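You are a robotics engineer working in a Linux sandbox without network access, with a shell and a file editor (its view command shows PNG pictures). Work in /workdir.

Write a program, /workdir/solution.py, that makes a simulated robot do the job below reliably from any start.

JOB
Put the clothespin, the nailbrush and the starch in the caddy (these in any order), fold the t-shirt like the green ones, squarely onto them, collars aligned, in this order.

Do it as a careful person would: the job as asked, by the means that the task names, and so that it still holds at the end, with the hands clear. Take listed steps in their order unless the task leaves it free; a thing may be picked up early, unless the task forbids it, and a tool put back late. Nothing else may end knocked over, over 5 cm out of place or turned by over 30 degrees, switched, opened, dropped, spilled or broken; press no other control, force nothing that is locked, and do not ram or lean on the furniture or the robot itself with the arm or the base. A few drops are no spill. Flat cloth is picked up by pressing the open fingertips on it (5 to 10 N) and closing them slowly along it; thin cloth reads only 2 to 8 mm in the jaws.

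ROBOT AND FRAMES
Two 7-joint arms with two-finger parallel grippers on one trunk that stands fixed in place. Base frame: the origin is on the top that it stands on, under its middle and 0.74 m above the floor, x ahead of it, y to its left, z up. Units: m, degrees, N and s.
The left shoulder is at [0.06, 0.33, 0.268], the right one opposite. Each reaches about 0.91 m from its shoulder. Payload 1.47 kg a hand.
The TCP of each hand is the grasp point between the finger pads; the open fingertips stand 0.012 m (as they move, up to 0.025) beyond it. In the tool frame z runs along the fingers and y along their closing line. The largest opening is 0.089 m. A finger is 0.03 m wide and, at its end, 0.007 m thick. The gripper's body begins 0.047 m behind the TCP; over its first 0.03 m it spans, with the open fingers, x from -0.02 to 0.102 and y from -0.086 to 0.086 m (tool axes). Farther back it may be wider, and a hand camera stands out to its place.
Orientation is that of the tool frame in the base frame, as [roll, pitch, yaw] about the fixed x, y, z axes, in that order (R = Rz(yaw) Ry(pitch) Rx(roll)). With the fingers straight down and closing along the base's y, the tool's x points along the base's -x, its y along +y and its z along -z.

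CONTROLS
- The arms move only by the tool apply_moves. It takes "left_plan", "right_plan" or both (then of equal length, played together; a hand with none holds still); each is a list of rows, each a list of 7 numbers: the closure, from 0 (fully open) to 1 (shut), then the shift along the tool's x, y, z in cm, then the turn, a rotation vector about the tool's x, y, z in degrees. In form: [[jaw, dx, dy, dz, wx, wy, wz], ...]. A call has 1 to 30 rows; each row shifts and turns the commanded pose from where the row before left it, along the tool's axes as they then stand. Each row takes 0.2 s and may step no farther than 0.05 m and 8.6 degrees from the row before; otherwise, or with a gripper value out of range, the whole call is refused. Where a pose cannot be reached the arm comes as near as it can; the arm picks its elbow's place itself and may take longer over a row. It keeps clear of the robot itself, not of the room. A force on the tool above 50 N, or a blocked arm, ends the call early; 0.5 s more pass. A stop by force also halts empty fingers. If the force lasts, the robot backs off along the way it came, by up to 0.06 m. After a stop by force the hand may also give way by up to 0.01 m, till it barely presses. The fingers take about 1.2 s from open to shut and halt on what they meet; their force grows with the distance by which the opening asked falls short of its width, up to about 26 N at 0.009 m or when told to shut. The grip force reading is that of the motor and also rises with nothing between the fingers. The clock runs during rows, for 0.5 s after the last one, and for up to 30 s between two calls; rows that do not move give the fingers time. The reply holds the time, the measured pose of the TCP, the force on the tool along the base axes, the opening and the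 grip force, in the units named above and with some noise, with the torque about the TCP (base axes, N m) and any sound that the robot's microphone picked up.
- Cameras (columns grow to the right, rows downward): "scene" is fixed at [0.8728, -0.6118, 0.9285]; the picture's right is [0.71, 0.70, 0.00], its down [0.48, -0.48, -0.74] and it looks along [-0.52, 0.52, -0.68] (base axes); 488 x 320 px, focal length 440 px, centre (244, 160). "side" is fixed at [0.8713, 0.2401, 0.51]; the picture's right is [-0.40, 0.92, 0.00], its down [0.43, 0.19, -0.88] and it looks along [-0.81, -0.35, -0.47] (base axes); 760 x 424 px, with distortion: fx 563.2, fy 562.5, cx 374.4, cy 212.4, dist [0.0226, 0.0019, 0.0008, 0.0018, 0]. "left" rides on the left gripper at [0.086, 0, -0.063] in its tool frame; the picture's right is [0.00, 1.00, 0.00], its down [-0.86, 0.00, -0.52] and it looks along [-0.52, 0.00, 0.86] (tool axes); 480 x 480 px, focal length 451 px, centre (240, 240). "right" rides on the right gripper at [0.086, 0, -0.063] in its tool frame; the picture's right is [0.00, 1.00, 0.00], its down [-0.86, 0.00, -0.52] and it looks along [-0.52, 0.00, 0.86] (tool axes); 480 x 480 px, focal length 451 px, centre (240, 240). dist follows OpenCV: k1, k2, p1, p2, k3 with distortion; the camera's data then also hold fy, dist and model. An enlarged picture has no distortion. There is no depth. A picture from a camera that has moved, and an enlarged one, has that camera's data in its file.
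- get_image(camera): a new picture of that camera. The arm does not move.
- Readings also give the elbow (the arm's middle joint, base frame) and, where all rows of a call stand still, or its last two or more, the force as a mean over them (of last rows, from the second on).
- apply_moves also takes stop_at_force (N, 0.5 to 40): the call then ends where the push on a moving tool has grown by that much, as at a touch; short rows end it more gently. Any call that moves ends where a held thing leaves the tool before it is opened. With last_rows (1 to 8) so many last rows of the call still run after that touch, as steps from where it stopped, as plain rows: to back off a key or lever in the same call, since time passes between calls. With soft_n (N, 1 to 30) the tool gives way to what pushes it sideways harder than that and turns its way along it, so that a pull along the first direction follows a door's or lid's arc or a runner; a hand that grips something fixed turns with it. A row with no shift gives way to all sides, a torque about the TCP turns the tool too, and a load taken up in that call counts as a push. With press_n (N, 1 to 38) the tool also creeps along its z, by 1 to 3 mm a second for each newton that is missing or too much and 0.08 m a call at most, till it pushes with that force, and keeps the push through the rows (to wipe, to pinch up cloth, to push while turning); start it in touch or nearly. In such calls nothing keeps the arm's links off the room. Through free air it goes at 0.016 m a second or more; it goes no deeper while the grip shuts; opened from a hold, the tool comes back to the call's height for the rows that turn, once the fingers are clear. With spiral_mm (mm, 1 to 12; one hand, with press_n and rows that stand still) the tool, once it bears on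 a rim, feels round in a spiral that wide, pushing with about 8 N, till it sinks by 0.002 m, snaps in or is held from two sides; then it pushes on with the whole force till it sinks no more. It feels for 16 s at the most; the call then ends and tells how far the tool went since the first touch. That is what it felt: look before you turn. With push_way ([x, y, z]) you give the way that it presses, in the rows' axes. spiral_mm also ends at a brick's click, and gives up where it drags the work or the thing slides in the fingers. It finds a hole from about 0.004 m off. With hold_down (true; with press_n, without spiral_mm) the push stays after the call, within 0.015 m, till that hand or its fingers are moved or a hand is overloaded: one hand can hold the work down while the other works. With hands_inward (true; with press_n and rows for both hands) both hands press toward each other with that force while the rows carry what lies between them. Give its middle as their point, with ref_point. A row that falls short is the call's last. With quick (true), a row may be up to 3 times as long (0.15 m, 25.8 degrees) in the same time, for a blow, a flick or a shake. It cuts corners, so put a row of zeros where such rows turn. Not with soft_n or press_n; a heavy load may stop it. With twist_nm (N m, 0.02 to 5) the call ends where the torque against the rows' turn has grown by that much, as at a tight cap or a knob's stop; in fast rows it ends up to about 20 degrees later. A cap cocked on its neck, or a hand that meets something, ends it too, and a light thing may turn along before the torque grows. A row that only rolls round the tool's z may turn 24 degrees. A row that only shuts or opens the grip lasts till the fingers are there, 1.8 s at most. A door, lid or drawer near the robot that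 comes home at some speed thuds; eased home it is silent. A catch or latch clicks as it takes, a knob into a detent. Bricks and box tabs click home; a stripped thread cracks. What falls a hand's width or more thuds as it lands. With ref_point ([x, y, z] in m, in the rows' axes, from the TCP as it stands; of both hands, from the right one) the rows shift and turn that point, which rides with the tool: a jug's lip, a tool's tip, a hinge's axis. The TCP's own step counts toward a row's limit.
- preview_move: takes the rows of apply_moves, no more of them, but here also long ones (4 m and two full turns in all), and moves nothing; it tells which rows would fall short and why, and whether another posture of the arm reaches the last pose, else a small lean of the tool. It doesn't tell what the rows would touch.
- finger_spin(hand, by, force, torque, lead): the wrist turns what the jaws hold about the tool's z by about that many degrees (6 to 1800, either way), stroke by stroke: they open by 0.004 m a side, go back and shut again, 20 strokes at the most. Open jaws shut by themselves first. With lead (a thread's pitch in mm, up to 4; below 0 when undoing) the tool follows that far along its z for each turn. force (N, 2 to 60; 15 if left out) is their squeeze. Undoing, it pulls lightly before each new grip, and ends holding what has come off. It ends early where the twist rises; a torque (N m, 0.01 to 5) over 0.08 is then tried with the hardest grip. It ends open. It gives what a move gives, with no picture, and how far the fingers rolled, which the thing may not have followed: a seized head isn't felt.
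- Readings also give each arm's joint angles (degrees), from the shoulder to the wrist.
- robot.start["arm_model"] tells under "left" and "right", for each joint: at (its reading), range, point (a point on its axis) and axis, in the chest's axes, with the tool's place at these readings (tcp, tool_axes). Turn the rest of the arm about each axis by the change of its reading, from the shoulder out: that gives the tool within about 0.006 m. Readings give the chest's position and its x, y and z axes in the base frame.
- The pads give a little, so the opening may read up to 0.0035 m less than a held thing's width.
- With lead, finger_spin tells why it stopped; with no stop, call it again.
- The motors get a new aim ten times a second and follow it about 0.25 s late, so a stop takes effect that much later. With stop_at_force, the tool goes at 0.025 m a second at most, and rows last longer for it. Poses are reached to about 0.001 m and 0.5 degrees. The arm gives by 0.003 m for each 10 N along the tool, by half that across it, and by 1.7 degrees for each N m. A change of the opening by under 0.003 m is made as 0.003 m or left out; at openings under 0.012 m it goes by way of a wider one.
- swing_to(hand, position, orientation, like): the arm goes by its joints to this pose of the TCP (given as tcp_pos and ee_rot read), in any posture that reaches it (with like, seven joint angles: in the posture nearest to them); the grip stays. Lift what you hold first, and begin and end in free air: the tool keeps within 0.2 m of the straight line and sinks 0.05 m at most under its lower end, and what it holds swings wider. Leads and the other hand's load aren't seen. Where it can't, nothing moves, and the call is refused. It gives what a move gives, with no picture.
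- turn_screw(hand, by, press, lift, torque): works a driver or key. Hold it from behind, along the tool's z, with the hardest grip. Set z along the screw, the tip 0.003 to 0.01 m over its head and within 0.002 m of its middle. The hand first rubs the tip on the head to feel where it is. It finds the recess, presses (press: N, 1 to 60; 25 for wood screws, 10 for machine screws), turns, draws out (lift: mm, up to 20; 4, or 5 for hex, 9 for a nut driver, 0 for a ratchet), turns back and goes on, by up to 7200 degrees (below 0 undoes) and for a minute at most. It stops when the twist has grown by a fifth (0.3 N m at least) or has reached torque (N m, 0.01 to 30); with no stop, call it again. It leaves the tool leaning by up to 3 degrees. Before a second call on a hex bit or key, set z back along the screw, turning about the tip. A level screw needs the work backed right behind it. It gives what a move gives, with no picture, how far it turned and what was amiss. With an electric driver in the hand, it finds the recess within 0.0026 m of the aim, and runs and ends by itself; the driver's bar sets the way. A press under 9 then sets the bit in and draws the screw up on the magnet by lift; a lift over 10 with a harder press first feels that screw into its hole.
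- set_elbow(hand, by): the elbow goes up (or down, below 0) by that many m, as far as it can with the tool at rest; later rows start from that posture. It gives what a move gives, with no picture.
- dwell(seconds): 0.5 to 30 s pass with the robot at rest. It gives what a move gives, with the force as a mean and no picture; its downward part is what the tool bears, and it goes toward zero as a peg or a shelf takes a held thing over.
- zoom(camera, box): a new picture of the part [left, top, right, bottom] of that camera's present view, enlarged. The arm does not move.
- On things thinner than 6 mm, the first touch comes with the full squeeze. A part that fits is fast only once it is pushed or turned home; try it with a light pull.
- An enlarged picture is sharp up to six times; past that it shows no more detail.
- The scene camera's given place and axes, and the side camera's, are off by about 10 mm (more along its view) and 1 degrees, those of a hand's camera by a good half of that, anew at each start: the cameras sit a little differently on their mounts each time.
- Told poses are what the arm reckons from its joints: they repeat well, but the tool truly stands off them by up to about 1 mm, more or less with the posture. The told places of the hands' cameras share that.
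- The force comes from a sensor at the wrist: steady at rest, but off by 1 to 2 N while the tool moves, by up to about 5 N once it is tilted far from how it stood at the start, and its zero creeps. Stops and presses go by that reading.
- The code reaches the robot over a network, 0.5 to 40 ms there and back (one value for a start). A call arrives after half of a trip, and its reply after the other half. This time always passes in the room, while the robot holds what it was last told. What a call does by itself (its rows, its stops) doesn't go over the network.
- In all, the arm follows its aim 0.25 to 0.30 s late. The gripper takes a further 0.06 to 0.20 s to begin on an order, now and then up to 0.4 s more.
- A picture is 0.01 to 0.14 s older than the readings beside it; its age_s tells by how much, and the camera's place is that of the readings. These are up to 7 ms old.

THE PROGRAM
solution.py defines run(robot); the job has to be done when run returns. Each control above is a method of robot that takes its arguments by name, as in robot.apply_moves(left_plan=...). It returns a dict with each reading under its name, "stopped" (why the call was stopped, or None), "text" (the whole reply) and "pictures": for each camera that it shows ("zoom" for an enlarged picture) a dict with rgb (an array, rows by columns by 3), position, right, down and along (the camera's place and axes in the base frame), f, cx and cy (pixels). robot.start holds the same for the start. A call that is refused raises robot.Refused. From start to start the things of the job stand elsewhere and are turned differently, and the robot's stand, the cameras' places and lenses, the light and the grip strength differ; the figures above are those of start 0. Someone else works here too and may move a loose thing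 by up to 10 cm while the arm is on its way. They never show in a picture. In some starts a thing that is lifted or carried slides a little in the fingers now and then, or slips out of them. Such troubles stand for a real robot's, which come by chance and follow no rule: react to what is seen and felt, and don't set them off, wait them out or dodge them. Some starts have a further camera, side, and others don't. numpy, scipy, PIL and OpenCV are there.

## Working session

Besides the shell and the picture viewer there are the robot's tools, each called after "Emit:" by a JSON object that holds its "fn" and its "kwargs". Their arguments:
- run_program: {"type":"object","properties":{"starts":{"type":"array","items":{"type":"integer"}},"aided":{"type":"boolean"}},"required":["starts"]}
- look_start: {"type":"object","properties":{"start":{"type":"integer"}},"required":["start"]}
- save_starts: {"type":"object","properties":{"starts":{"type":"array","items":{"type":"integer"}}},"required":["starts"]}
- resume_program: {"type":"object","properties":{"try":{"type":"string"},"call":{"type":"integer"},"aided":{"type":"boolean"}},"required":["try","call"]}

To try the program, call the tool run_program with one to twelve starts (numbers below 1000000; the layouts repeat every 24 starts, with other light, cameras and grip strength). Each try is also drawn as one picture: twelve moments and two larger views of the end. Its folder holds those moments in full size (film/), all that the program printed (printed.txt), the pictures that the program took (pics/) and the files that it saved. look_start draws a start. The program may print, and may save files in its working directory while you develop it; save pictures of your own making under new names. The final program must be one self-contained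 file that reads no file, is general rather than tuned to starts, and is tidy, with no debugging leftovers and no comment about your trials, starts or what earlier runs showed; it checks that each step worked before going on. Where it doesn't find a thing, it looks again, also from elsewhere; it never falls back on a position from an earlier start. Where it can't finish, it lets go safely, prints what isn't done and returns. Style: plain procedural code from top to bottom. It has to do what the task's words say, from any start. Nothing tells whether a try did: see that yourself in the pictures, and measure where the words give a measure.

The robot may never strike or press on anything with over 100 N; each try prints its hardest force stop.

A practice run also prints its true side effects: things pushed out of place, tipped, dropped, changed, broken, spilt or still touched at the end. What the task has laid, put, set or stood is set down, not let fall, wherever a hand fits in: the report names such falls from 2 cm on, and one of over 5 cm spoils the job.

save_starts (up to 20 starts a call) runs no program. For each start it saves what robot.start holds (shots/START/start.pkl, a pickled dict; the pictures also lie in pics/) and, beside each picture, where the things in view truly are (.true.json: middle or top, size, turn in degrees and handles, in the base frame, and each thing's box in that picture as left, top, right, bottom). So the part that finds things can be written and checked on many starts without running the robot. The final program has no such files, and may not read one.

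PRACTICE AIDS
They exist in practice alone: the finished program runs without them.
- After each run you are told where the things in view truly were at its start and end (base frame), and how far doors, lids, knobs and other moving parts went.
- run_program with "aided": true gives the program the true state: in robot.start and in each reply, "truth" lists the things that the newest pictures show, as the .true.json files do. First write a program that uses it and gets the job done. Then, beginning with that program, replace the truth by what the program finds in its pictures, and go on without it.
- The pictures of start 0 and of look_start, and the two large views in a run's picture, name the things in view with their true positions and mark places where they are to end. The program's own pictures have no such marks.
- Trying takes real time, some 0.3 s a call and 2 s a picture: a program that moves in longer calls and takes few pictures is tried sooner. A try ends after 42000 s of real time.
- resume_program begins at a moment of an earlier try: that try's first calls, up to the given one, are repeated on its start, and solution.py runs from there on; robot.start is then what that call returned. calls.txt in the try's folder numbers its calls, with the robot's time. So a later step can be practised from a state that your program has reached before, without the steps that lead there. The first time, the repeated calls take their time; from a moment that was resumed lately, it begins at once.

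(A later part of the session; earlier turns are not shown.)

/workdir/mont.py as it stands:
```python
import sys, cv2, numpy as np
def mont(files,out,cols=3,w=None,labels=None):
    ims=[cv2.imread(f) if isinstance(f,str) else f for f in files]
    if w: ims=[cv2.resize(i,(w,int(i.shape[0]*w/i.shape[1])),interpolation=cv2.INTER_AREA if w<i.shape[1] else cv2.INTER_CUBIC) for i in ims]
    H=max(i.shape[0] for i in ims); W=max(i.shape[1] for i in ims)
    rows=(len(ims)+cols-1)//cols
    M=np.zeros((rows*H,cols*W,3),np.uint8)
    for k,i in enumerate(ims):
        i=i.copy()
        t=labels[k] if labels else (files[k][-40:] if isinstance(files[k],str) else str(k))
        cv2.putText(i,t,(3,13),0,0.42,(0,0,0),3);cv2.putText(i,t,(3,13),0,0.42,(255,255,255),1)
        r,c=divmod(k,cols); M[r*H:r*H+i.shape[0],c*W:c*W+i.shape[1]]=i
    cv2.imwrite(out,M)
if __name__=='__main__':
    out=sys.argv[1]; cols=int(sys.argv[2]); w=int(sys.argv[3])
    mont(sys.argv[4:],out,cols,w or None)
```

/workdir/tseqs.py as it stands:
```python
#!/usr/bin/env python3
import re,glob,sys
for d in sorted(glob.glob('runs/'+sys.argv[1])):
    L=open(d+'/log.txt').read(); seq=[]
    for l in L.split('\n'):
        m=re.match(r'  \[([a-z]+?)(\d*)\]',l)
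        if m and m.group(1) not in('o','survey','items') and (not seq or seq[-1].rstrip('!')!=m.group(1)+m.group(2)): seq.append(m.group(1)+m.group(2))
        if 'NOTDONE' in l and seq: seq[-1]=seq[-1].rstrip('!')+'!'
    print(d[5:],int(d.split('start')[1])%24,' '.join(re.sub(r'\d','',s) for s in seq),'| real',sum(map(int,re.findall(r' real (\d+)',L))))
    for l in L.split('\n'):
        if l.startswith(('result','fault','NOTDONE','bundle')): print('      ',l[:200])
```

```bash
cd /workdir && cat src/c_see.py src/d_items.py
```

```text
# ---------------------------------------------------------------- pictures

def table_colour(hand, colours):
    """The table's colour as this camera renders it: the commonest nearly grey one in all its pictures."""
    some = colours[::12, ::12].reshape(-1, 3)
    some = some[(np.abs(some[:, :2] - (-0.1, 0.1)).max(1) < 0.3) & (some[:, 2] > 4.2)]
    seen = state["greys"][hand] = np.vstack([state["greys"][hand], some])
    counts, reds, blues = np.histogram2d(*seen[:, :2].T, bins=24, range=((-0.4, 0.2), (-0.2, 0.4)))
    red, blue = np.unravel_index(cv2.GaussianBlur(counts, (0, 0), 1).argmax(), counts.shape)
    return np.median(seen[np.hypot(*(seen[:, :2] - (reds[red] + 0.012, blues[blue] + 0.012)).T) < 0.06], axis=0)


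def colour_masks(hand, rgb):
    """Masks of the known colours, judged against the table's."""
    logs = np.log(cv2.GaussianBlur(np.float32(rgb), (0, 0), 0.8) + 2)
    colours = np.dstack([logs[..., 0] - logs[..., 1], logs[..., 2] - logs[..., 1], logs[..., 1]])
    red, blue, light = np.moveaxis(colours - table_colour(hand, colours), 2, 0)
    masks = {
        "table": (np.hypot(red, blue) < 0.11) & (light > -0.5),
        "yellow": (blue < -0.66) & (red > 0.05) & (red < 0.6 - 0.6 * (blue + 1)) & (red < -0.6 * blue),
        "sun": (blue < -0.58) & (red > 0.7) & (red < -1.9 * blue),
        "teal": (red < -0.2) & (blue > -0.3) & (blue < -0.05),
        "pile": (red < -0.12) & (blue < -0.38),
        "caddy": (red > 0.72) & (blue > -0.5 * red) & (blue < -0.1),
        "starch": (blue + 0.6 * red > 0.075) & (red < 0.2) & (blue > 0.02),
        "starch in the shade": (blue + 0.6 * red > 0.075) & (red < 0.2) & (blue > 0.14),
        "clothespin": (red > 0.25) & (blue > -0.03 - 0.06 * red) & (light > -1.1),
        "nailbrush": (red > 0.2) & (blue < -0.22) & (blue < -0.6 * red) & (blue > -2 * red),
    }
    masks = {name: np.uint8(mask & (light > -1.9)) for name, mask in masks.items()}
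    shirt = cv2.erode(masks["yellow"] | masks["sun"], np.ones((9, 9)))
    masks["nailbrush"] &= 1 - cv2.dilate(shirt, np.ones((19, 19)))  # the shirt's blurred edge has its colour
    return masks


def look(hand):
    """A picture from the hand's camera, taken once its fingers have opened out of the way."""
    if opening_of(hand) < state["opening"][hand] - 0.006:
        state["readings"] = state["robot"].dwell(seconds=1.2)
    view = dict(state["robot"].get_image(camera=hand)["pictures"][hand], hand=hand)
    view["masks"] = colour_masks(hand, view["rgb"])
    return view


def look_down(hand, point, z):
    """A picture from straight above the point."""
    for yaw in sorted(bearing(hand, point) + np.arange(40, 321, 20), key=lambda yaw: abs(yaw - pose_now(hand)[3])):
        if in_reach(hand, eye_pose(hand, point, z, yaw)):
            travel(hand, eye_pose(hand, point, z, yaw))
            break
    return look(hand)


def camera(view, mount=None):
    """Place and axes of the view's camera, corrected for how it sits on its mount."""
    mount = state["mount"][view["hand"]] if mount is None else mount
    axes = np.array([view["right"], view["down"], view["along"]], float).T
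    return np.array(view["position"]) + axes @ mount[:3], axes @ Rotation.from_rotvec(mount[3:]).as_matrix()


def pixel_rays(view, pixels):
    centre = np.array([view["cx"], view["cy"]]) - 0.5
    return np.column_stack([(pixels - centre) / view["f"], np.ones(len(pixels))])


def on_plane(view, pixels, z):
    place, axes = camera(view)
    rays = pixel_rays(view, pixels) @ axes.T
    return place[:2] + rays[:, :2] * (place[2] - z) / np.maximum(-rays[:, 2:], 0.05)


def share_of_table_round(view, contour):
    inner, outer = (cv2.drawContours(np.zeros_like(view["masks"]["table"]), [contour], 0, 1, t) for t in (9, 21))
    cv2.drawContours(inner, [contour], 0, 1, -1)
    return view["masks"]["table"][outer > inner].sum() / max(1, (outer > inner).sum())


def outlines(view, mask, z, bridge=0.0, on_table=0.0):
    """Outlines of a mask's patches on the plane at height z, the largest first."""
    mask = cv2.medianBlur(mask, 3)
    size = 2 * int(bridge / 2 * view["f"] / (view["position"][2] - z)) + 1
    disc = cv2.getStructuringElement(cv2.MORPH_ELLIPSE, (size, size))
    contours, _ = cv2.findContours(cv2.morphologyEx(mask, cv2.MORPH_CLOSE, disc),
                                   cv2.RETR_EXTERNAL, cv2.CHAIN_APPROX_NONE)
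    contours = [c for c in contours if len(c) > 30 and share_of_table_round(view, c) >= on_table]
    return sorted((on_plane(view, c[:, 0], z) for c in contours), key=area_of, reverse=True)


def find_thing(view, name, slack=0.02, near=None):
    """Middle and long axis of the patch that has this thing's colour and size, or None."""
    length, width, height = SIZE[name]
    z = height if name in ("caddy", "pile") else height / 2
    things = []
    bridges = {"clothespin": [0.004], "nailbrush": [0.016, 0.006]}.get(name, [0.016])
    masks = [mask for colour, mask in view["masks"].items() if colour.startswith(name)]
    for outline in (found for mask in masks for gap in bridges for found in outlines(view, mask, z, gap, on_table=0.3)):
        axis = tightest_axis(outline)
        if name == "clothespin":
            hull = cv2.convexHull(np.float32(outline * 1000))
            m = cv2.moments(hull)
            axis = direction(np.degrees(np.arctan2(2 * m["mu11"], m["mu20"] - m["mu02"])) / 2)
        middle, a, b = box_along(outline, axis)
        misfit = max(abs(a - length), abs(b - width))
        if misfit < slack and area_of(outline) > 0.4 * length * width and distance(middle, MAST) > 0.1:
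            strayed = 0 if near is None else max(0, distance(middle, near) - 0.03)
            things.append(dict(middle=middle, axis=axis, outline=outline, misfit=misfit + strayed))
    return min(things, key=lambda thing: thing["misfit"], default=None)


def shirt_mask(view):
    return view["masks"]["yellow"] | view["masks"]["sun"] | view["masks"]["teal"]


def shirt_outline(view, z=0.004, bridge=0.006):
    found = outlines(view, shirt_mask(view), z, bridge)
    return found[0] if found and area_of(found[0]) > 0.004 else None


# ---------------------------------------------------------------- camera mounts

def plan_picture(view, corner, cell=0.0015, size=(800, 520)):
    """The view's fine detail as seen from above on a common grid, and the map from that grid to its pixels."""
    place, axes = camera(view)
    lens = np.array([[view["f"], 0, view["cx"] - 0.5], [0, view["f"], view["cy"] - 0.5], [0, 0, 1]])
    grid = lens @ axes.T @ np.array([[0, cell, 0], [cell, 0, 0], np.append(corner, 0.02) - place]).T
    free = np.ones(view["rgb"].shape[:2], np.uint8)
    free[310:, :100] = free[310:, 380:] = 0
    free, grey = (cv2.warpPerspective(image, grid, size, flags=cv2.WARP_INVERSE_MAP | cv2.INTER_LINEAR)
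                  for image in (free, np.log(np.float32(view["rgb"]).sum(2) + 30)))
    detail = cv2.GaussianBlur(grey, (0, 0), 0.8) - cv2.GaussianBlur(grey, (0, 0), 5)
    return detail, cv2.erode(free, np.ones((31, 31)), borderValue=0), grid


def matched_pixels(plan_a, plan_b, patch=10, search=18):
    """Pixels of the same spots in two views."""
    (a, free_a, grid_a), (b, free_b, grid_b) = plan_a, plan_b
    mask = np.pad((free_a & free_b)[30:-30, 30:-30], 30)
    corners = cv2.goodFeaturesToTrack(a, 60, 0.02, 7, mask=mask, blockSize=7)
    pairs, wide = [], patch + search
    for col, row in [] if corners is None else corners[:, 0].astype(int):
        fit = cv2.matchTemplate(b[row - wide:row + wide + 1, col - wide:col + wide + 1],
                                a[row - patch:row + patch + 1, col - patch:col + patch + 1], cv2.TM_CCOEFF_NORMED)
        y, x = np.unravel_index(fit.argmax(), fit.shape)
        if fit[y, x] > 0.8 and 0 < min(x, y) and max(x, y) < 2 * search:
            fine = [(c - a_) / (4 * b_ - 2 * a_ - 2 * c + 1e-9) for a_, b_, c in (fit[y, x - 1:x + 2], fit[y - 1:y + 2, x])]
            pairs.append([grid_a @ [col, row, 1], grid_b @ [col + x - search + fine[0], row + y - search + fine[1], 1]])
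    pairs = np.array(pairs).reshape(-1, 2, 3)
    return pairs[:, 0, :2] / pairs[:, 0, 2:], pairs[:, 1, :2] / pairs[:, 1, 2:]


def calibrate(views):
    """Find the mount errors of both hand cameras with which the rays to matched spots meet."""
    plans = [plan_picture(view, (-0.12, -0.6)) for view in views]
    matches = []
    for i, j in itertools.combinations(range(len(views)), 2):
        a, b = matched_pixels(plans[i], plans[j])
        matches.append((i, j, pixel_rays(views[i], a), pixel_rays(views[j], b)))
    usual = np.array([0.004, 0.004, 0.007, 0.009, 0.009, 0.009])

    def misses(errors):
        mounts = dict(zip(HANDS, errors.reshape(2, 6) * usual))
        cameras = [camera(view, mounts[view["hand"]]) for view in views]
        gaps = []
        for i, j, a, b in matches:
            across = np.cross(a @ cameras[i][1].T, b @ cameras[j][1].T)
            gaps.append(across @ (cameras[i][0] - cameras[j][0]) / np.linalg.norm(across, axis=1) / 0.001)
        gaps = np.concatenate(gaps)
        return np.append(gaps / (1 + gaps ** 2) ** softness, errors)

    errors = np.zeros(12)
    for softness in (0.25, 0.4):
        errors = least_squares(misses, errors).x
    state["mount"] = dict(zip(HANDS, errors.reshape(2, 6) * usual))
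    log("mount", {h: (m * [1000, 1000, 1000, 57, 57, 57]).round(1).tolist() for h, m in state["mount"].items()}, sum(len(m[2]) for m in matches))  # DEV


# ---------------------------------------------------------------- the three things and the caddy

# Each thing's place in the caddy (along and across it), the side of it that the jaws span,
# and how far from its middle it is taken.
SLOTS = {
    "nailbrush": ((-0.027, -0.026), 0.030, 0.015),
    "clothespin": ((-0.024, 0.028), 0.022, 0.015),
    "starch": ((0.045, 0.0), 0.066, 0.0),
}
LOOKOUTS = [(0.38, -0.15), (0.38, -0.45), (0.42, 0.05)]
PILE_LOOKOUTS = [(0.33, 0.3), (0.25, 0.58), (-0.05, 0.58)]


def look_from(point):
    travel(RIGHT, eye_pose(RIGHT, point, 0.58, 270))
    return look(RIGHT)


def search(name, near, tries):
    """Look for a thing from above, first from the lookout nearest to a point, and at each try from elsewhere."""
    for point in sorted(LOOKOUTS, key=lambda lookout: distance(lookout, near)):
        found = find_thing(look_from(point + min(0.06, 0.03 * tries) * direction(110 * tries)), name, slack=0.016)
        if found:
            return found
    return None


def slot_in(caddy, name):
    """The thing's place in the caddy and the hand's yaw there, with the camera away from the shoulder."""
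    outward = caddy["axis"] * np.sign(caddy["axis"] @ (caddy["middle"] - SHOULDER[RIGHT]))
    along, across = SLOTS[name][0]
    point = caddy["middle"] + along * outward + across * left_of(outward)
    return point, wound(RIGHT, point, angle_of(-outward))


def grip_pose(name, middle, yaw, z, opening, tilt):
    point = middle - SLOTS[name][2] * direction(yaw)
    return pose_at(RIGHT, point, z + 0.015 * np.sin(np.radians(tilt)), yaw, opening, tilt * direction(yaw))


def holds(name):
    return opening_of(RIGHT) > SLOTS[name][1] - 0.012


def nudge(name, middle):
    """Draw a thing that leaves no room for the fingers away from the caddy, with the fingertips on its top."""
    top = changed(pose_now(RIGHT), opening=0)
    top[:3] = *middle, SIZE[name][2] + TIP
    move({RIGHT: changed(pose_now(RIGHT), 0.04)}, {RIGHT: changed(top, 0.06)})
    move({RIGHT: changed(top, 0.01)})
    move({RIGHT: changed(top, -0.006)}, stop_at_force=3)
    move({RIGHT: changed(pose_now(RIGHT), shift=0.03 * unit(middle - state["caddy"]["middle"]))}, step=0.008, press_n=3)


def pick(name, thing, tilt):
    """Take the thing, looking at it again on the way down. True if it is in the hand."""
    span = SLOTS[name][1]
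    wide = span + 0.02
    for z in (0.16, 0.06, 0.06, 0.06):
        yaw = angle_of(thing["axis"]) + (90 if name == "starch" else 0)
        yaw += half_turns(RIGHT, [(thing["middle"], yaw)])
        aim = thing["middle"]
        move({RIGHT: pose_at(RIGHT, aim, z, yaw, wide)}, step=0.12)
        thing = find_thing(look(RIGHT), name, slack=0.028, near=aim)
        if thing is None:
            return False
        if z < 0.1 and distance(thing["middle"], aim) < 0.006:
            break
    yaw += (angle_of(thing["axis"]) + (90 if name == "starch" else 0) - yaw + 90) % 180 - 90
    log("pick", name, thing["middle"].round(4), round(angle_of(thing["axis"]), 1), truth(name))  # DEV
    low = grip_pose(name, thing["middle"], yaw, 0.003 if span < 0.05 else 0.0, wide, tilt)
    move({RIGHT: changed(low, 0.035)})
    if move({RIGHT: low}, stop_at_force=8):
        move({RIGHT: changed(low, opening=span - 0.005 if name == "starch" else 0)})
    else:
        nudge(name, thing["middle"])
    move({RIGHT: hover(RIGHT, pose_now(RIGHT), 0.1)})
    return state["opening"][RIGHT] < wide and holds(name)


def set_in(name, caddy, tilt):
    """Lower the held thing into the caddy until it stands, and let go. True if it was set down there."""
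    point, yaw = slot_in(caddy, name)
    shut = state["opening"][RIGHT]
    floor = 0.004 + (0.003 if SLOTS[name][1] < 0.05 else 0.0)
    for shift in ((0, 0), (0.01, 0), (-0.01, 0), (0, 0.01), (0, -0.01), None):
        aim = caddy["middle"] if shift is None else point + shift[0] * direction(yaw) + shift[1] * direction(yaw + 90)
        low = grip_pose(name, aim, yaw, floor - 0.001, shut, tilt)
        if tips_now(RIGHT)[2] > 0.08:
            move({RIGHT: hover(RIGHT, low, 0.1)})
        move({RIGHT: changed(low, 0.052)})
        if not holds(name):
            return False
        move({RIGHT: low}, stop_at_force=5)
        if pose_now(RIGHT)[2] < low[2] + 0.013 or shift is None:
            break
        move({RIGHT: changed(pose_now(RIGHT), 0.02)})
    here = changed(pose_now(RIGHT), opening=opening_of(RIGHT) + 0.008)
    move({RIGHT: here}, {RIGHT: here}, {RIGHT: changed(here, 0.045)}, {RIGHT: hover(RIGHT, here, 0.1)})
    return True


def look_at_caddy(near=None):
    """Find the caddy again, and name the things that do not show in it."""
    for point in (state["caddy"]["middle"] if near is None else near, *LOOKOUTS):
        view = look_from((max(point[0], 0.33), point[1]))
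        caddy = find_thing(view, "caddy")
        if caddy:
            state["caddy"] = caddy
            inside = {name: sum(area_of(patch) for patch in outlines(view, view["masks"][name], 0.025, 0.008)
                                if depth_in(footprint(caddy, "caddy"), patch.mean(0)) > 0.008) for name in SLOTS}
            log("inside", {name: round(inside[name] / SIZE[name][0] / SIZE[name][1], 2) for name in SLOTS})  # DEV
            return [name for name in SLOTS if inside[name] < 0.15 * SIZE[name][0] * SIZE[name][1]]
    raise NotDone("the caddy is not to be seen")


def fill_caddy():
    """Put the things in one by one, each until it shows in the caddy or is gone from the table."""
    missing = look_at_caddy()
    for name in SLOTS:
        set_down = False
        for tries in itertools.count():
            thing = name in missing and search(name, state["caddy"]["middle"] + (0.1, 0), tries)
            if name not in missing or set_down and not thing:
                break
            if tries == 6:
                raise NotDone(f"the {name} is not in the caddy")
            tilt = 15 if distance(state["caddy"]["middle"], SHOULDER[RIGHT]) < 0.24 else 0
            set_down = thing and pick(name, thing, tilt) and set_in(name, state["caddy"], tilt)
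            missing = look_at_caddy()


def slide_caddy(target):
    """Take the caddy by the rim of a wall and slide it over the table to the target."""
    for _ in range(4):
        caddy = state["caddy"]
        shift = target - caddy["middle"]
        if np.linalg.norm(shift) < 0.012:
            return
        walls = [(caddy["middle"] + side * (size / 2 - 0.002) * axis, axis) for side in (1, -1)
                 for size, axis in zip(SIZE["caddy"], (caddy["axis"], left_of(caddy["axis"])))]
        point, across = max(walls, key=lambda wall: min(distance(wall[0] + k * shift, SHOULDER[RIGHT]) for k in (0, 1)))
        yaw = angle_of(across) + 90
        yaw += half_turns(RIGHT, [(point, yaw), (point + shift, yaw)])
        low = pinch_pose(RIGHT, point, 0.033, yaw, 0.03)
        travel(RIGHT, hover(RIGHT, low, 0.1))
        move({RIGHT: changed(low, 0.02)})
        if move({RIGHT: low}, stop_at_force=5):
            move({RIGHT: changed(low, opening=0)})
            move({RIGHT: changed(low, 0.001, 0, shift)}, step=0.015)
        here = changed(pose_now(RIGHT), opening=0.024)
        move({RIGHT: here}, {RIGHT: changed(here, 0.02)}, {RIGHT: hover(RIGHT, here, 0.1)})
        look_at_caddy(target)
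        log("slid", target.round(3), state["caddy"]["middle"].round(3), truth("caddy"))  # DEV
    raise NotDone("the caddy does not slide to its place")


def look_at_pile(points):
    """Find the pile from above one of the points, and its frame from right above it."""
    for point in points:
        pile = find_thing(look_down(LEFT, point, 0.5), "pile", slack=0.035)
        if pile and distance(pile["middle"], point) > 0.04:
            pile = find_thing(look_down(LEFT, pile["middle"], 0.5), "pile", slack=0.035)
        if pile:
            state["pile"] = dict(pile, frame=folded_frame(pile["outline"]))
            log("pile", state["pile"]["frame"].round(3), pile["middle"].round(3), round(pile["misfit"], 3), truth("folded green t-shirt"))  # DEV
            return
    raise NotDone("the pile is not to be seen")


def survey():
    """Look over the table with both hand cameras, calibrate them, and find the caddy and the pile."""
    move({LEFT: eye_pose(LEFT, (0.38, 0.55), 0.58, 90), RIGHT: eye_pose(RIGHT, (0.38, -0.15), 0.58, 270)}, step=0.12)
    views = [look(LEFT), look(RIGHT)]
    move({LEFT: eye_pose(LEFT, (0.36, 0.15), 0.6, 90), RIGHT: eye_pose(RIGHT, (0.38, -0.45), 0.58, 270)}, step=0.12)
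    views += [look(LEFT), look(RIGHT)]
    heaps = [outline for outline in (shirt_outline(view, 0.02) for view in views) if outline is not None]
    heap = max(heaps, key=area_of).mean(0) if heaps else (0, 0)
    spots = {LEFT: np.array([max(heap[0], 0.33), max(heap[1], 0.1)]), RIGHT: np.array([0.38, min(heap[1] - 0.3, -0.2)])}
    for yaw in (90, 180, 270):
        move({hand: pose_at(hand, spot - 0.08 * direction(yaw), 0.26, wound(hand, spot, yaw), MAX_OPENING)
              for hand, spot in spots.items()}, step=0.12)
        views += [look(LEFT), look(RIGHT)]
    calibrate(views)
    state["table"] = table_outline(views[:4])
    caddies, piles = ([found for found in (find_thing(view, name, 0.035) for view in views[:4]) if found]
                      for name in ("caddy", "pile"))
    state["caddy"] = min(caddies, key=lambda found: found["misfit"], default=dict(middle=np.array(LOOKOUTS[0])))
    look_at_pile([pile["middle"] for pile in piles] + PILE_LOOKOUTS)
    park(LEFT)
```

```bash
cd /workdir && cat show.py && ./tseqs.py '021_*' | cut -c1-220 && ./show.py a 6 300 '021_*/*_back_left'
```

```text
#!/usr/bin/env python3
# usage: show.py out cols width pattern...   (patterns relative to runs/)
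import sys,glob,pickle,cv2,numpy as np
from mont import mont
def img(f):
    r=pickle.load(open(f,'rb')); return np.ascontiguousarray(list(r['pictures'].values())[0]['rgb'][...,::-1])
def square(i,w):
    s=w/max(i.shape[:2]); return cv2.resize(i,None,fx=s,fy=s,interpolation=cv2.INTER_AREA if s<1 else cv2.INTER_CUBIC)
if __name__=='__main__':
    fs=[f for p in sys.argv[4:] for f in sorted(glob.glob('runs/'+p+'.pkl'))]
    mont([square(img(f),int(sys.argv[3])) for f in fs],'view/'+sys.argv[1]+'.png',int(sys.argv[2]),None,[f.split('start')[1][:-4] for f in fs]); print(len(fs))
021_start818 2 room ends hem crosswise hem crosswise leftfar hem crosswise leftfar hem crosswise leftfar hem crosswise leftfar hem crosswise leftfar hem crosswise leftfar hem crosswise leftfar hem crosswise! undo! back |
       NOTDONE the t-shirt does not come to lie flat
       NOTDONE the t-shirt does not come to lie flat
       NOTDONE the t-shirt does not come to lie flat
021_start820 4 room ends hem side side cross dock lay home! back | real 3952
       bundle 0.222 0.179 0.927
       result [[-0.005, 0.009], [0.015, 0.007]] fill 0.854 sun [0.096 0.007] out [0.011, 0.002]
       fault None
       NOTDONE the pile does not slide to its place
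021_start822 6 room ends hem side side cross dock lay home back | real 3717
       bundle 0.22 0.182 0.929
       result [[-0.001, 0.0], [0.009, 0.007]] fill 0.862 sun [0.09  0.005] out [0.01, 0.007]
       fault None
       result [[0.004, 0.005], [0.004, 0.003]] fill 0.865 sun [0.086 0.003] out [0.008, 0.007]
021_start823 7 room ends hem hem sleeves hem crosswise leftfar farright crosswise! ends farright leftfar hem side side cross dock lay home back | real 7524
       NOTDONE a move ended early (out of reach)
       bundle 0.225 0.188 0.904
       result [[0.002, -0.003], [0.009, -0.004]] fill 0.895 sun [ 0.088 -0.002] out [0.003, 0.009]
       fault None
       result [[0.005, -0.004], [0.005, -0.005]] fill 0.911 sun [ 0.086 -0.005] out [0.005, 0.003]
021_start826 10 room ends hem side side cross dock lay home back | real 3656
       bundle 0.218 0.178 0.934
       result [[-0.002, 0.009], [0.013, 0.004]] fill 0.857 sun [0.092 0.003] out [0.009, 0.006]
       fault None
       result [[0.006, 0.007], [0.006, 0.006]] fill 0.868 sun [0.088 0.009] out [0.005, 0.008]
021_start829 13 room ends farright hem side side cross dock lay home back | real 4180
       bundle 0.221 0.162 0.939
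       result [[-0.0, -0.001], [0.016, 0.016]] fill 0.79 sun [0.092 0.015] out [0.016, 0.008]
       fault None
       result [[0.008, 0.004], [0.008, 0.003]] fill 0.822 sun [0.09  0.019] out [0.003, 0.017]
021_start830 14 room ends hem crosswise! side side cross dock lay home back | real 3933
       NOTDONE a move ended early (stopped in row 1 (left hand): the arm was blocked (arm near the robot's body); the commanded pose is now the measured one)
       bundle 0.212 0.182 0.923
       result [[-0.003, -0.002], [0.006, 0.006]] fill 0.873 sun [0.089 0.005] out [0.009, 0.004]
       fault None
       result [[0.002, 0.003], [0.002, 0.002]] fill 0.875 sun [ 0.085 -0.   ] out [0.009, 0.004]
021_start831 15 room ends hem crosswise hem crosswise hem side side cross dock lay home back | real 4495
       bundle 0.221 0.165 0.951
       result [[0.002, -0.01], [0.007, 0.004]] fill 0.864 sun [0.089 0.013] out [0.009, 0.003]
       fault None
       result [[0.003, -0.008], [0.002, -0.002]] fill 0.896 sun [0.089 0.015] out [0.003, 0.004]
021_start833 17 room ends hem side side cross dock lay home back | real 3567
       bundle 0.219 0.188 0.926
       result [[0.004, 0.005], [0.006, 0.008]] fill 0.856 sun [0.085 0.005] out [0.007, 0.009]
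       fault None
       result [[0.003, 0.007], [0.004, 0.007]] fill 0.867 sun [0.085 0.007] out [0.004, 0.012]
021_start834 18 room ends hem side side cross dock lay home back | real 3596
       bundle 0.222 0.178 0.933
       result [[-0.002, -0.004], [0.007, 0.003]] fill 0.892 sun [0.092 0.005] out [0.008, 0.003]
       fault None
       result [[0.003, -0.0], [0.003, -0.001]] fill 0.897 sun [0.089 0.004] out [0.006, 0.004]
021_start837 21 room ends hem side side cross dock lay home back | real 3341
       bundle 0.223 0.184 0.93
       result [[0.002, 0.006], [0.012, 0.017]] fill 0.837 sun [0.083 0.017] out [0.008, 0.009]
       fault None
       result [[0.007, 0.01], [0.007, 0.01]] fill 0.842 sun [0.078 0.015] out [0.005, 0.01]
021_start838 22 room ends hem side side cross dock lay home back | real 3259
       bundle 0.219 0.181 0.948
       result [[0.005, -0.0], [0.011, 0.004]] fill 0.871 sun [0.084 0.002] out [0.007, 0.004]
       fault None
       result [[0.006, 0.003], [0.006, 0.003]] fill 0.875 sun [0.082 0.007] out [0.003, 0.01]
10
```

View /workdir/view/a.png

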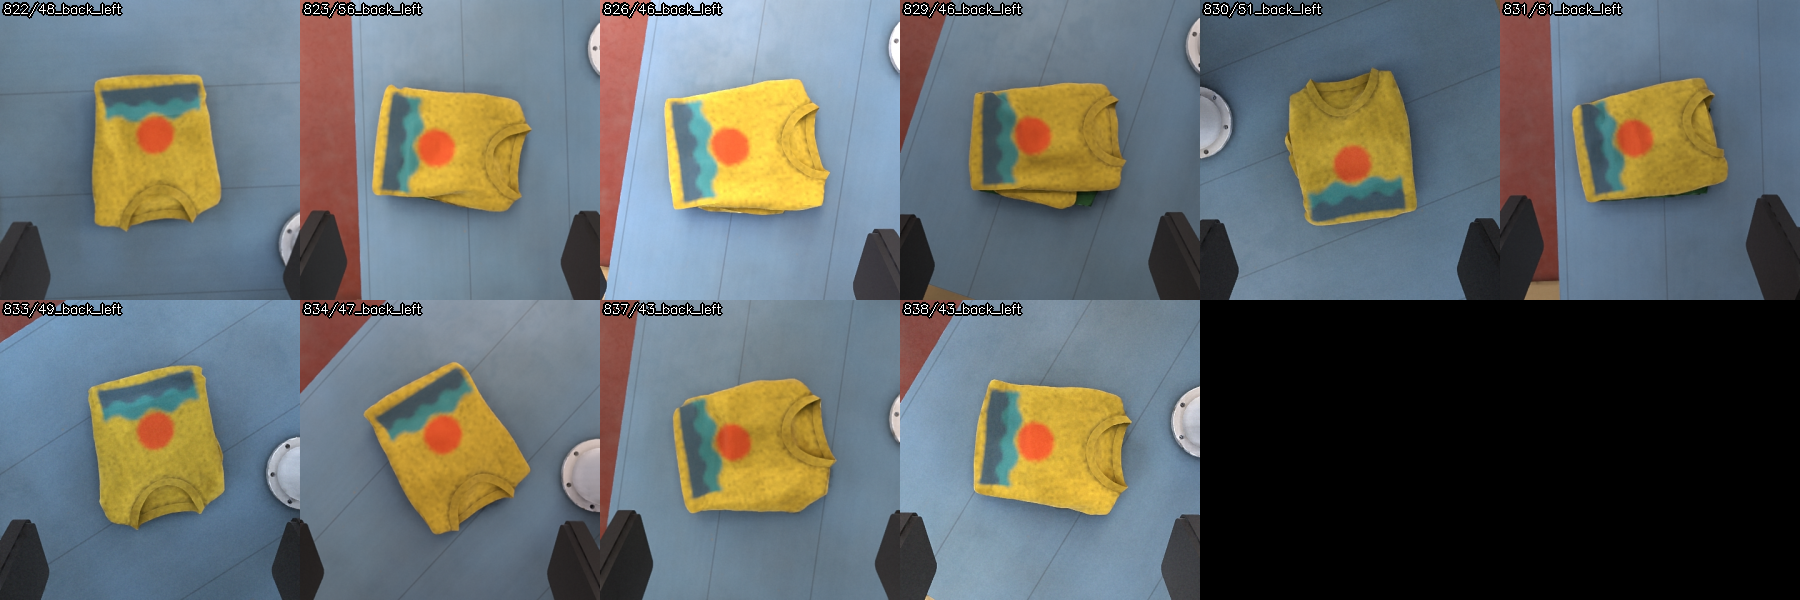

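```bash
cd /workdir && grep -n -E "^(push|pile|NOTDONE|room|lay)" runs/021_start820/log.txt | cut -c1-200; cat tpush.py; grep -h -E "^pile " runs/021_*/log.txt | grep -v now | cut -c1-120
```

```text
9:pile [  0.303   0.512 171.478] [0.195 0.528] 0.001 None
61:room [0.098 0.016 0.056] [-0.011 -0.178]
184:pile [  0.303   0.51  171.437] [0.195 0.526] 0.001 None
185:push [ 0.176 -0.084] 163 1.4
195:pile now [0.377 0.454] 177.3 aim [0.371 0.442] None
196:push [-0.009 -0.15 ] 89 0.4
206:pile now [0.363 0.306] 174.7 aim [0.368 0.304] None
213:lay [0.288 0.026 3.153] 0.221 [ 0.455  0.297 -5.289]
223:push [0.022 0.118] 265 3.3
233:pile now [0.379 0.418] 170.8 aim [0.385 0.424] None
234:push [-0.217  0.104] 344 2.3
244:pile now [0.156 0.506] 175.9 aim [0.163 0.522] None
245:push [0.045 0.003] 188 0.4
253:pile now [0.154 0.509] 177.5 aim [0.201 0.51 ] None
254:push [0.045 0.004] 187 0.2
259:pile now [0.158 0.511] 179.0 aim [0.199 0.513] None
260:push [ 0.03  -0.001] 179 0.3
269:pile now [0.153 0.507] 176.4 aim [0.188 0.51 ] None
270:push [0.045 0.003] 188 0.5
275:pile now [0.156 0.507] 176.1 aim [0.198 0.511] None
276:push [-0.029  0.005] 353 0.3
286:pile now [0.125 0.518] 174.5 aim [0.126 0.512] None
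287:push [ 0.06  -0.004] 182 0.2
292:pile now [0.122 0.521] 176.4 aim [0.185 0.515] None
293:NOTDONE the pile does not slide to its place
# plans of all pushes for the 24 pile homes
import time,sys
from off import *
ns=prog('a_head.py','b_move.py','c_see.py','e_shapes.py','g_pile.py'); globals().update(ns)
H={0:(.167,.512,185),1:(.32,.457,172),2:(.205,.625,162),3:(.297,.272,203),4:(.193,.526,171),5:(.2,.55,197),6:(.25,.63,178),7:(.35,.49,178),8:(.282,.616,200),9:(.296,.349,150),10:(.33,.55,200),11:(.323,.623,148),12:(.24,.53,178),13:(.291,.604,196),14:(.2,.58,166),15:(.42,.524,186),16:(.3,.6,211),17:(.228,.537,156),18:(.288,.494,162),19:(-.108,.431,236),20:(.381,.601,156),21:(.336,.432,197),22:(.256,.52,202),23:(.268,.507,183)}
PL=pickle.load(open('places.pkl','rb'))
def setp(m,a): state['pile']=dict(middle=np.array(m),axis=direction(a),frame=np.append(m-0.109*direction(a),a))
for n in map(int,sys.argv[1:]) if sys.argv[1:] else H:
    P=PL.get(n,PL[2]); state['table']=np.array(P['table'],float); w=P['frame']; h=np.array(H[n]); setp(h[:2],h[2]); out=[]
    bundle=footprint(dict(middle=placed(w,(0.31,0)),axis=direction(w[2])),'pile')
    for tgt,hd,ob,tilt in((np.array([0.385,w[1]+0.095+0.07+(footprint(state['pile'],'pile')-h[:2])[:,1].max()]),180,[bundle],0),(h[:2],h[2],[],13)):
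        for _ in range(6):
            if distance(state['pile']['middle'],tgt)<.03: break
            try: k,poses,sh=next_push(tgt,hd,robot_footprints()+ob,tilt,[])
            except NotDone as e: out.append('NOWAY'); break
            r=min(distance(p[:3]-0.247*fingers_of(p),SHOULDER[LEFT]) for p in poses); out.append(f"{sh.round(2)} s{min(arm_at(LEFT,p)[1] for p in poses):.3f} hov{poses[0][4]-hover(LEFT,poses[0],.14)[4]:.0f}/{arm_at(LEFT,hover(LEFT,poses[0],.14))[2]:.2f} l{max(np.hypot(*p[4:6]) for p in poses):.0f}"); setp(state['pile']['middle']+sh,state['pile']['frame'][2])
        out.append('||')
    print(n,*out,flush=True)
pile [  0.312   0.594 162.541] [0.208 0.626] 0.001 None
pile [  0.303   0.512 171.478] [0.195 0.528] 0.001 None
pile [  0.303   0.51  171.437] [0.195 0.526] 0.001 None
pile [  0.345   0.632 180.39 ] [0.236 0.632] 0.002 None
pile [  0.344   0.633 180.521] [0.235 0.632] 0.002 None
pile [  0.465   0.497 174.893] [0.357 0.506] 0.001 None
pile [  0.465   0.495 174.931] [0.357 0.505] 0.001 None
pile [  0.444   0.587 195.833] [0.339 0.558] 0.001 None
pile [  0.441   0.588 196.239] [0.336 0.557] 0.002 None
pile [  0.396   0.639 196.895] [0.292 0.607] 0.002 None
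pile [  0.395   0.639 196.567] [0.291 0.608] 0.002 None
pile [  0.313   0.563 167.964] [0.206 0.586] 0.001 None
pile [  0.312   0.564 168.012] [0.206 0.587] 0.002 None
pile [  0.531   0.54  186.868] [0.422 0.527] 0.002 None
pile [  0.53    0.539 186.626] [0.422 0.526] 0.001 None
pile [  0.332   0.496 156.949] [0.231 0.539] 0.0 None
pile [  0.331   0.497 156.873] [0.231 0.54 ] 0.001 None
pile [  0.394   0.464 162.519] [0.29  0.496] 0.001 None
pile [  0.393   0.463 162.236] [0.29  0.496] 0.001 None
pile [  0.442   0.467 196.983] [0.338 0.435] 0.002 None
pile [  0.442   0.467 197.274] [0.338 0.435] 0.002 None
pile [  0.367   0.563 204.648] [0.268 0.517] 0.001 None
pile [  0.366   0.563 204.85 ] [0.267 0.517] 0.0 None
```

```bash
cd /workdir && for d in runs/021_* runs/018_*; do echo "== $d $(( ${d##*start} % 24 ))"; awk '/^push|^pile now|^lay |^pile \[/{print substr($0,1,90)}' $d/log.txt | tail -n +2 | tr '\n' '|' | sed 's/pile now//g; s/aim/a/g; s/None//g' | cut -c1-900; echo; done | head -80
```

```text
== runs/021_start818 2

== runs/021_start820 4
pile [  0.303   0.51  171.437] [0.195 0.526] 0.001 |push [ 0.176 -0.084] 163 1.4| [0.377 0.454] 177.3 a [0.371 0.442] |push [-0.009 -0.15 ] 89 0.4| [0.363 0.306] 174.7 a [0.368 0.304] |lay [0.288 0.026 3.153] 0.221 [ 0.455  0.297 -5.289]|push [0.022 0.118] 265 3.3| [0.379 0.418] 170.8 a [0.385 0.424] |push [-0.217  0.104] 344 2.3| [0.156 0.506] 175.9 a [0.163 0.522] |push [0.045 0.003] 188 0.4| [0.154 0.509] 177.5 a [0.201 0.51 ] |push [0.045 0.004] 187 0.2| [0.158 0.511] 179.0 a [0.199 0.513] |push [ 0.03  -0.001] 179 0.3| [0.153 0.507] 176.4 a [0.188 0.51 ] |push [0.045 0.003] 188 0.5| [0.156 0.507] 176.1 a [0.198 0.511] |push [-0.029  0.005] 353 0.3| [0.125 0.518] 174.5 a [0.126 0.512] |push [ 0.06  -0.004] 182 0.2| [0.122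 0.521] 176.4 a [0.185 0.515] |

== runs/021_start822 6
pile [  0.344   0.633 180.521] [0.235 0.632] 0.002 |push [ 0.075 -0.002] 178 10.5| [0.315 0.631] 180.7 a [0.31 0.63] |push [ 0.07  -0.338] 101 0.5| [0.374 0.292] 182.4 a [0.385 0.293] |lay [0.291 0.024 3.715] 0.219 [0.465 0.296 2.448]|push [-0.077  0.321] 281 1.2| [0.309 0.605] 180.6 a [0.296 0.613] |push [-0.074  0.011] 351 0.4| [0.234 0.604] 182.3 a [0.235 0.616] |

== runs/021_start823 7
pile [  0.465   0.495 174.931] [0.357 0.505] 0.001 |push [ 0.028 -0.223] 102 0.4| [0.378 0.281] 177.5 a [0.385 0.282] |lay [0.287 0.011 3.53 ] 0.224 [ 0.472  0.277 -2.468]|push [-0.021  0.224] 278 0.3| [0.37  0.494] 169.9 a [0.357 0.505] |

== runs/021_start826 10
pile [  0.441   0.588 196.239] [0.336 0.557] 0.002 |push [ 0.048 -0.266] 84 0.9| [0.391 0.291] 197.9 a [0.384 0.292] |lay [0.292 0.006 1.452] 0.218 [ 0.478  0.319 17.906]|push [-0.054  0.264] 264 0.7| [0.335 0.552] 196.8 a [0.337 0.556] |

== runs/021_start829 13
pile [  0.395   0.639 196.567] [0.291 0.608] 0.002 |push [ 0.093 -0.317] 90 0.4| [0.385 0.289] 197.5 a [0.384 0.292] |lay [0.289 0.018 0.058] 0.222 [ 0.474  0.317 17.506]|push [-0.094  0.316] 269 0.5| [0.296 0.601] 203.0 a [0.292 0.606] |

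== runs/021_start830 14
pile [  0.312   0.564 168.012] [0.206 0.587] 0.002 |push [ 0.171 -0.095] 163 1.7| [0.385 0.504] 174.7 a [0.376 0.492] |push [ 0.   -0.18] 95 0.6| [0.376 0.325] 171.7 a [0.385 0.324] |lay [0.288 0.034 4.724] 0.21 [ 0.462  0.313 -8.277]|push [0.033 0.131] 264 3.5| [0.411 0.446] 166.4 a [0.409 0.456] |push [-0.236  0.131] 345 2.7| [0.169 0.556] 172.5 a [0.175 0.577] |push [ 0.116 -0.029] 174 2.1| [0.284 0.522] 168.7 a [0.286 0.527] |push [-0.131  0.073] 342 2.9| [0.146 0.578] 170.3 a [0.153 0.595] |push [ 0.06  -0.007] 183 0.2| [0.202 0.564] 168.8 a [0.205 0.571] |

== runs/021_start831 15
pile [  0.53    0.539 186.626] [0.422 0.526] 0.001 |push [-0.037 -0.252] 75 0.8| [0.394 0.275] 188.7 a [0.384 0.274] |lay [0.339 0.014 2.118] 0.22 [0.485 0.289 8.696]|push [0.028 0.253] 255 0.4| [0.418 0.521] 189.7 a [0.422 0.528] |

== runs/021_start833 17
pile [  0.331   0.497 156.873] [0.231 0.54 ] 0.001 |push [ 0.161 -0.109] 169 1.8| [0.404 0.446] 164.5 a [0.393 0.43 ] |push [-0.029 -0.085] 86 0.6| [0.377 0.358] 166.0 a [0.375 0.361] |lay [0.306 0.049 3.494] 0.217 [  0.465   0.336 -14.016]|push [0.028 0.07 ] 262 4.9| [0.413 0.42 ] 160.0 a [0.405 0.427] |push [-0.178  0.112] 348 0.4| [0.237 0.527] 160.4 a [0.235 0.532] |

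== runs/021_start834 18
pile [  0.393   0.463 162.236] [0.29  0.496] 0.001 |push [ 0.099 -0.034] 179 1.3| [0.395 0.46 ] 162.0 a [0.389 0.462] |push [-0.01  -0.135] 104 0.4| [0.383 0.323] 164.1 a [0.386 0.326] |lay [0.292 0.037 2.191] 0.221 [  0.472   0.297 -15.941]|push [0.025 0.071] 266 2.4| [0.406 0.383] 160.1 a [0.409 0.393] |push [0.015 0.042] 270 4.6| [0.419 0.415] 159.8 a [0.422 0.425] |push [-0.134  0.068] 353 0.4| [0.283 0.473] 163.8 a [0.285 0.483] |

== runs/021_start837 21
pile [  0.442   0.467 197.274] [0.338 0.435] 0.002 |push [ 0.047 -0.142] 91 0.3| [0.387 0.29 ] 199.0 a [0.385 0.292] |lay [0.336 0.008 0.324] 0.222 [ 0.475  0.32  18.997]|push [-0.04   0.145] 266 1.0| [0.349 0.425] 196.0 a [0.347 0.435] |

== runs/021_start838 22
pile [  0.366   0.563 204.85 ] [0.267 0.517] 0.0 |push [ 0.116 -0.21 ] 94 0.4| [0.373 0.302] 200.4 a [0.383 0.307] |lay [0.295 0.007 3.652] 0.219 [ 0.459  0.333 20.385]|push [-0.106  0.215] 276 0.7| [0.267 0.509] 206.5 a [0.267 0.517] |

== runs/018_start722 2
pile [  0.312   0.594 162.895] [0.208 0.626] 0.002 {'name': 'folded green t-shirt', 'centr|push [ 0.187 -0.126] 163 0.7| [0.402 0.51 ] 169.0 a [0.394 0.501] [([0.401, 0.51, 0.031], 79.0), ([0.399, 0.5|push [-0.016 -0.194] 96 0.3| [0.374 0.318] 166.0 a [0.386 0.316] [([0.373, 0.318, 0.031], 76.0), ([0.371, 0.|lay [0.29  0.022 3.012] 0.218 [  0.462   0.296 -15.833]|push [0.049 0.142] 265 2.9| [0.423 0.455] 158.5 a [0.423 0.46 ] [([0.426, 0.451, 0.031], 71.0), ([0.423, 0.|push [-0.248  0.168] 347 2.5| [0.169 0.606] 167.0 a [0.174 0.623] [([0.17, 0.6, 0.031], 76.0), ([0.166, 0.607|push [ 0.085 -0.029] 174 1.5| [0.251 0.572] 163.3 a [0.254 0.577] [([0.253, 0.567, 0.031], 74.0), ([0.25, 0.5|push [ 0.029 -0.006] 185 1.8| [0.281 0.565] 164.0 a [0.281 0.565] [([0.281, 0.559, 0.031], 73.0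), ([0.278, 0.|push [-0.075  0.05 ] 342 0.2| [0.199 0.606] 165.2 a [0.206 0.616] [([0.203, 0.601, 0.031], 77.0)

== runs/018_start724 4
pile [  0.303   0.509 171.323] [0.195 0.526] 0.002 {'name': 'folded green t-shirt', 'centr|push [ 0.176 -0.084] 163 1.2| [0.376 0.45 ] 176.5 a [0.371 0.441] [([0.375, 0.449, 0.031], 86.0), ([0.372, 0.|push [ 0.01  -0.165] 97 0.3| [0.38  0.285] 174.6 a [0.385 0.285] [([0.377, 0.283, 0.031], 84.0), ([0.374, 0.|lay [0.3   0.019 3.501] 0.221 [ 0.472  0.276 -7.169]|push [0.028 0.147] 265 2.9| [0.404 0.422] 168.0 a [0.408 0.432] [([0.409, 0.423, 0.031], 79.0), ([0.405, 0.|push [-0.203  0.097] 346 0.3| [0.198 0.501] 175.1 a [0.201 0.519] [([0.201, 0.503, 0.031], 86.0), ([0.196, 0.|

== runs/018_start725 5
pile [  0.307   0.6   201.415] [0.205 0.56 ] 0.0 {'name': 'folded green t-shirt', 'centre'|push [ 0.165 -0.286] 99 3.9| [0.357 0.269] 199.5 a [0.37  0.274] [([0.353, 0.269, 0.031], 109.0), ([0.352, 0|push [-0.004  0.014] 265 1.0| [0.356 0.281] 195.4 a [0.353 0.284] [([0.353, 0.282, 0.031], 106.0), ([0.352, 0|push [0.026 0.015] 195 0.2| [0.389 0.294] 191.4 a [0.382 0.296] [([0.386, 0.295, 0.031], 101.0), ([0.38, 0.|lay [0.312 0.022 5.736] 0.208 [0.473 0.311 9.576]|push [-0.152  0.259] 289 0.6| [0.248 0.548] 192.9 a [0.237 0.553] [([0.246, 0.55, 0.031], 103.0), ([0.239, 0.|push [-0.03  -0.001] 349 0.4| [0.223 0.541] 196.0 a [0.218 0.547] [([0.221, 0.544, 0.031], 106.0), ([0.214, 0|

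== runs/018_start726 6
pile [  0.345   0.633 180.524] [0.236 0.632] 0.002 {'name': 'folded green t-shirt', 'centr|push [ 0.09  -0.002] 178 7.6| [0.333 0.63 ] 180.3 a [0.326 0.63 ] [([0.33, 0.628, 0.031], 90.0), ([0.325, 0.6|push [ 0.051 -0.341] 98 0.3| [0.376 0.284] 181.1 a [0.384 0.289] [([0.374, 0.286, 0.031], 90.0), ([0.369, 0.|lay [0.291 0.02  1.481] 0.219 [ 0.468  0.285 -0.665]|push [-0.081  0.335] 282 0.5| [0.319 0.607] 175.3 a [0.296 0.619] [([0.315, 0.608, 0.031], 86.0), ([0.311, 0.|push [-0.074  0.011] 356 0.3| [0.248 0.608] 179.5 a [0.244 0.618] [([0.246, 0.609, 0.031], 90.0), ([0.24, 0.6|

== runs/018_start728 8
pile [  0.385   0.657 200.385] [0.283 0.619] 0.0 {'name': 'folded green t-shirt', 'centre'|push [ 0.101 -0.298] 88 0.4| [0.38  0.317] 198.5 a [0.384 0.321] [([0.378, 0.318, 0.031], 108.0), ([0.377, 0|lay [0.297 0.026 1.119] 0.213 [ 0.464  0.345 16.688]|push [-0.096  0.3  ] 269 0.4| [0.281 0.608] 194.9 a [0.284 0.617] [([0.286, 0.608, 0.031], 107.0), ([0.284, 0|

== runs/018_start729 9

== runs/018_start730 10
pile [  0.442   0.588 196.09 ] [0.337 0.558] 0.002 {'name': 'folded green t-shirt', 'centr|push [ 0.047 -0.251] 85 0.4| [0.391 0.309] 198.1 a [0.385 0.308] [([0.388, 0.308, 0.031], 108.0), ([0.387, 0|lay [ 0.297  0.029 -2.263] 0.224 [ 0.48   0.338 16.266]|push [-0.054  0.249] 264 0.3| [0.339 0.552] 188.9 a [0.337 0.558] [([0.341, 0.551, 0.031], 103.0), ([0.339, 0|

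== runs/018_start737 17
pile [  0.331   0.496 156.978] [0.23  0.539] 0.002 {'name': 'folded green t-shirt', 'centr|push [ 0.162 -0.109] 169 0.9| [0.403 0.446] 164.7 a [0.392 0.429] [([0.401, 0.447, 0.031], 75.0), ([0.401, 0.|push [-0.029 -0.085] 86 0.3| [0.375 0.357] 166.0 a [0.374 0.361] [([0.374, 0.358, 0.031], 76.0), ([0.373, 0.|lay [0.296 0.052 4.275] 0.221 [  0.465   0.335 -15.791]|push [0.028 0.07 ] 262 3.5| [0.409 0.422] 157.0 a [0.403 0.427] [([0.409, 0.416, 0.031], 68.0), ([0.407, 0.|push [-0.178  0.111] 351 0.4| [0.23  0.532] 157.6 a [0.231 0.533] [([0.232, 0.526, 0.031], 68.0), ([0.23, 0.5|

== runs/018_start740 20
pile [  0.483   0.557 155.986] [0.383 0.601] 0.003 {'name': 'folded green t-shirt', 'centr|push [-0.029 -0.329] 109 5.2| [0.349 0.271] 164.3 a [0.354 0.273] [([0.346, 0.275, 0.031], 74.0), ([0.35, 0.2|push [0.025 0.037] 252 0.3| [0.375 0.306] 160.1 a [0.374 0.309] [([0.372, 0.307, 0.031], 69.0), ([0.374, 0.|lay [0.349 0.007 4.987] 0.225 [  0.463   0.274 -21.73 ]|push [0.052 0.265] 279 0.7| [0.44  0.563] 151.0 a [0.426 0.571] [([0.442, 0.558, 0.031], 62.0), ([0.444, 0.|push [-0.054  0.026] 3 0.4| [0.377 0.589] 153.4 a [0.386 0.589] [([0.38, 0.585, 0.031], 64.0), ([0.382, 0.5|

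== runs/018_start741 21
pile [  0.441   0.465 196.981] [0.336 0.433] 0.001 {'name': 'folded green t-shirt', 'centr|push [ 0.039 -0.145] 88 0.3| [0.378 0.285] 198.5 a [0.375 0.288] [([0.377, 0.287, 0.031], 108.0), ([0.377, 0|lay [0.333 0.    1.762] 0.221 [ 0.465  0.314 16.711]|push [-0.039  0.145] 266 0.4| [0.339 0.427] 190.2 a [0.339 0.43 ] [([0.347, 0.424, 0.031], 103.0), ([0.346, 0|

== runs/018_start742 22
pile [  0.366   0.565 205.001] [0.267 0.518] 0.001 {'name': 'folded green t-shirt', 'centr|push [ 0.116 -0.21 ] 94 0.4| [0.371 0.304] 201.0 a [0.383 0.308] [([0.367, 0.303, 0.031], 111.0), ([0.366, 0|lay [0.291 0.006 2.854] 0.224 [ 0.458  0.337 19.156]|push [-0.104  0.216] 275 0.4| [0.267 0.514] 205.0 a [0.266 0.52 ] [([0.265, 0.51, 0.031], 112.0), ([0.264, 0.|

== runs/018_start743 23
pile [  0.379   0.516 183.584] [0.27  0.509] 0.001 {'name': 'folded green t-shirt', 'centr|push [ 0.06  -0.006] 171 5.3| [0.334 0.499] 185.3 a [0.33  0.504] [([0.333, 0.498, 0.031], 95.0), ([0.326, 0.|push [ 0.049 -0.22 ] 97 0.3| [0.38  0.278] 187.0 a [0.383 0.28 ] [([0.38, 0.279, 0.031], 97.0), ([0.373, 0.2|lay [2.850e-01 7.000e-03 8.139e+00] 0.216 [0.469 0.289 5.186]|push [-0.064  0.216] 280 0.5| [0.326 0.492] 182.4 a [0.315 0.494] [([0.334, 0.486, 0.031], 92.0), ([0.329, 0.|push [-0.045  0.004] 352 0.3| [0.273 0.489] 186.2 a [0.281 0.496] [([0.283, 0.483, 0.031], 95.0), ([0.276, 0.|
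```

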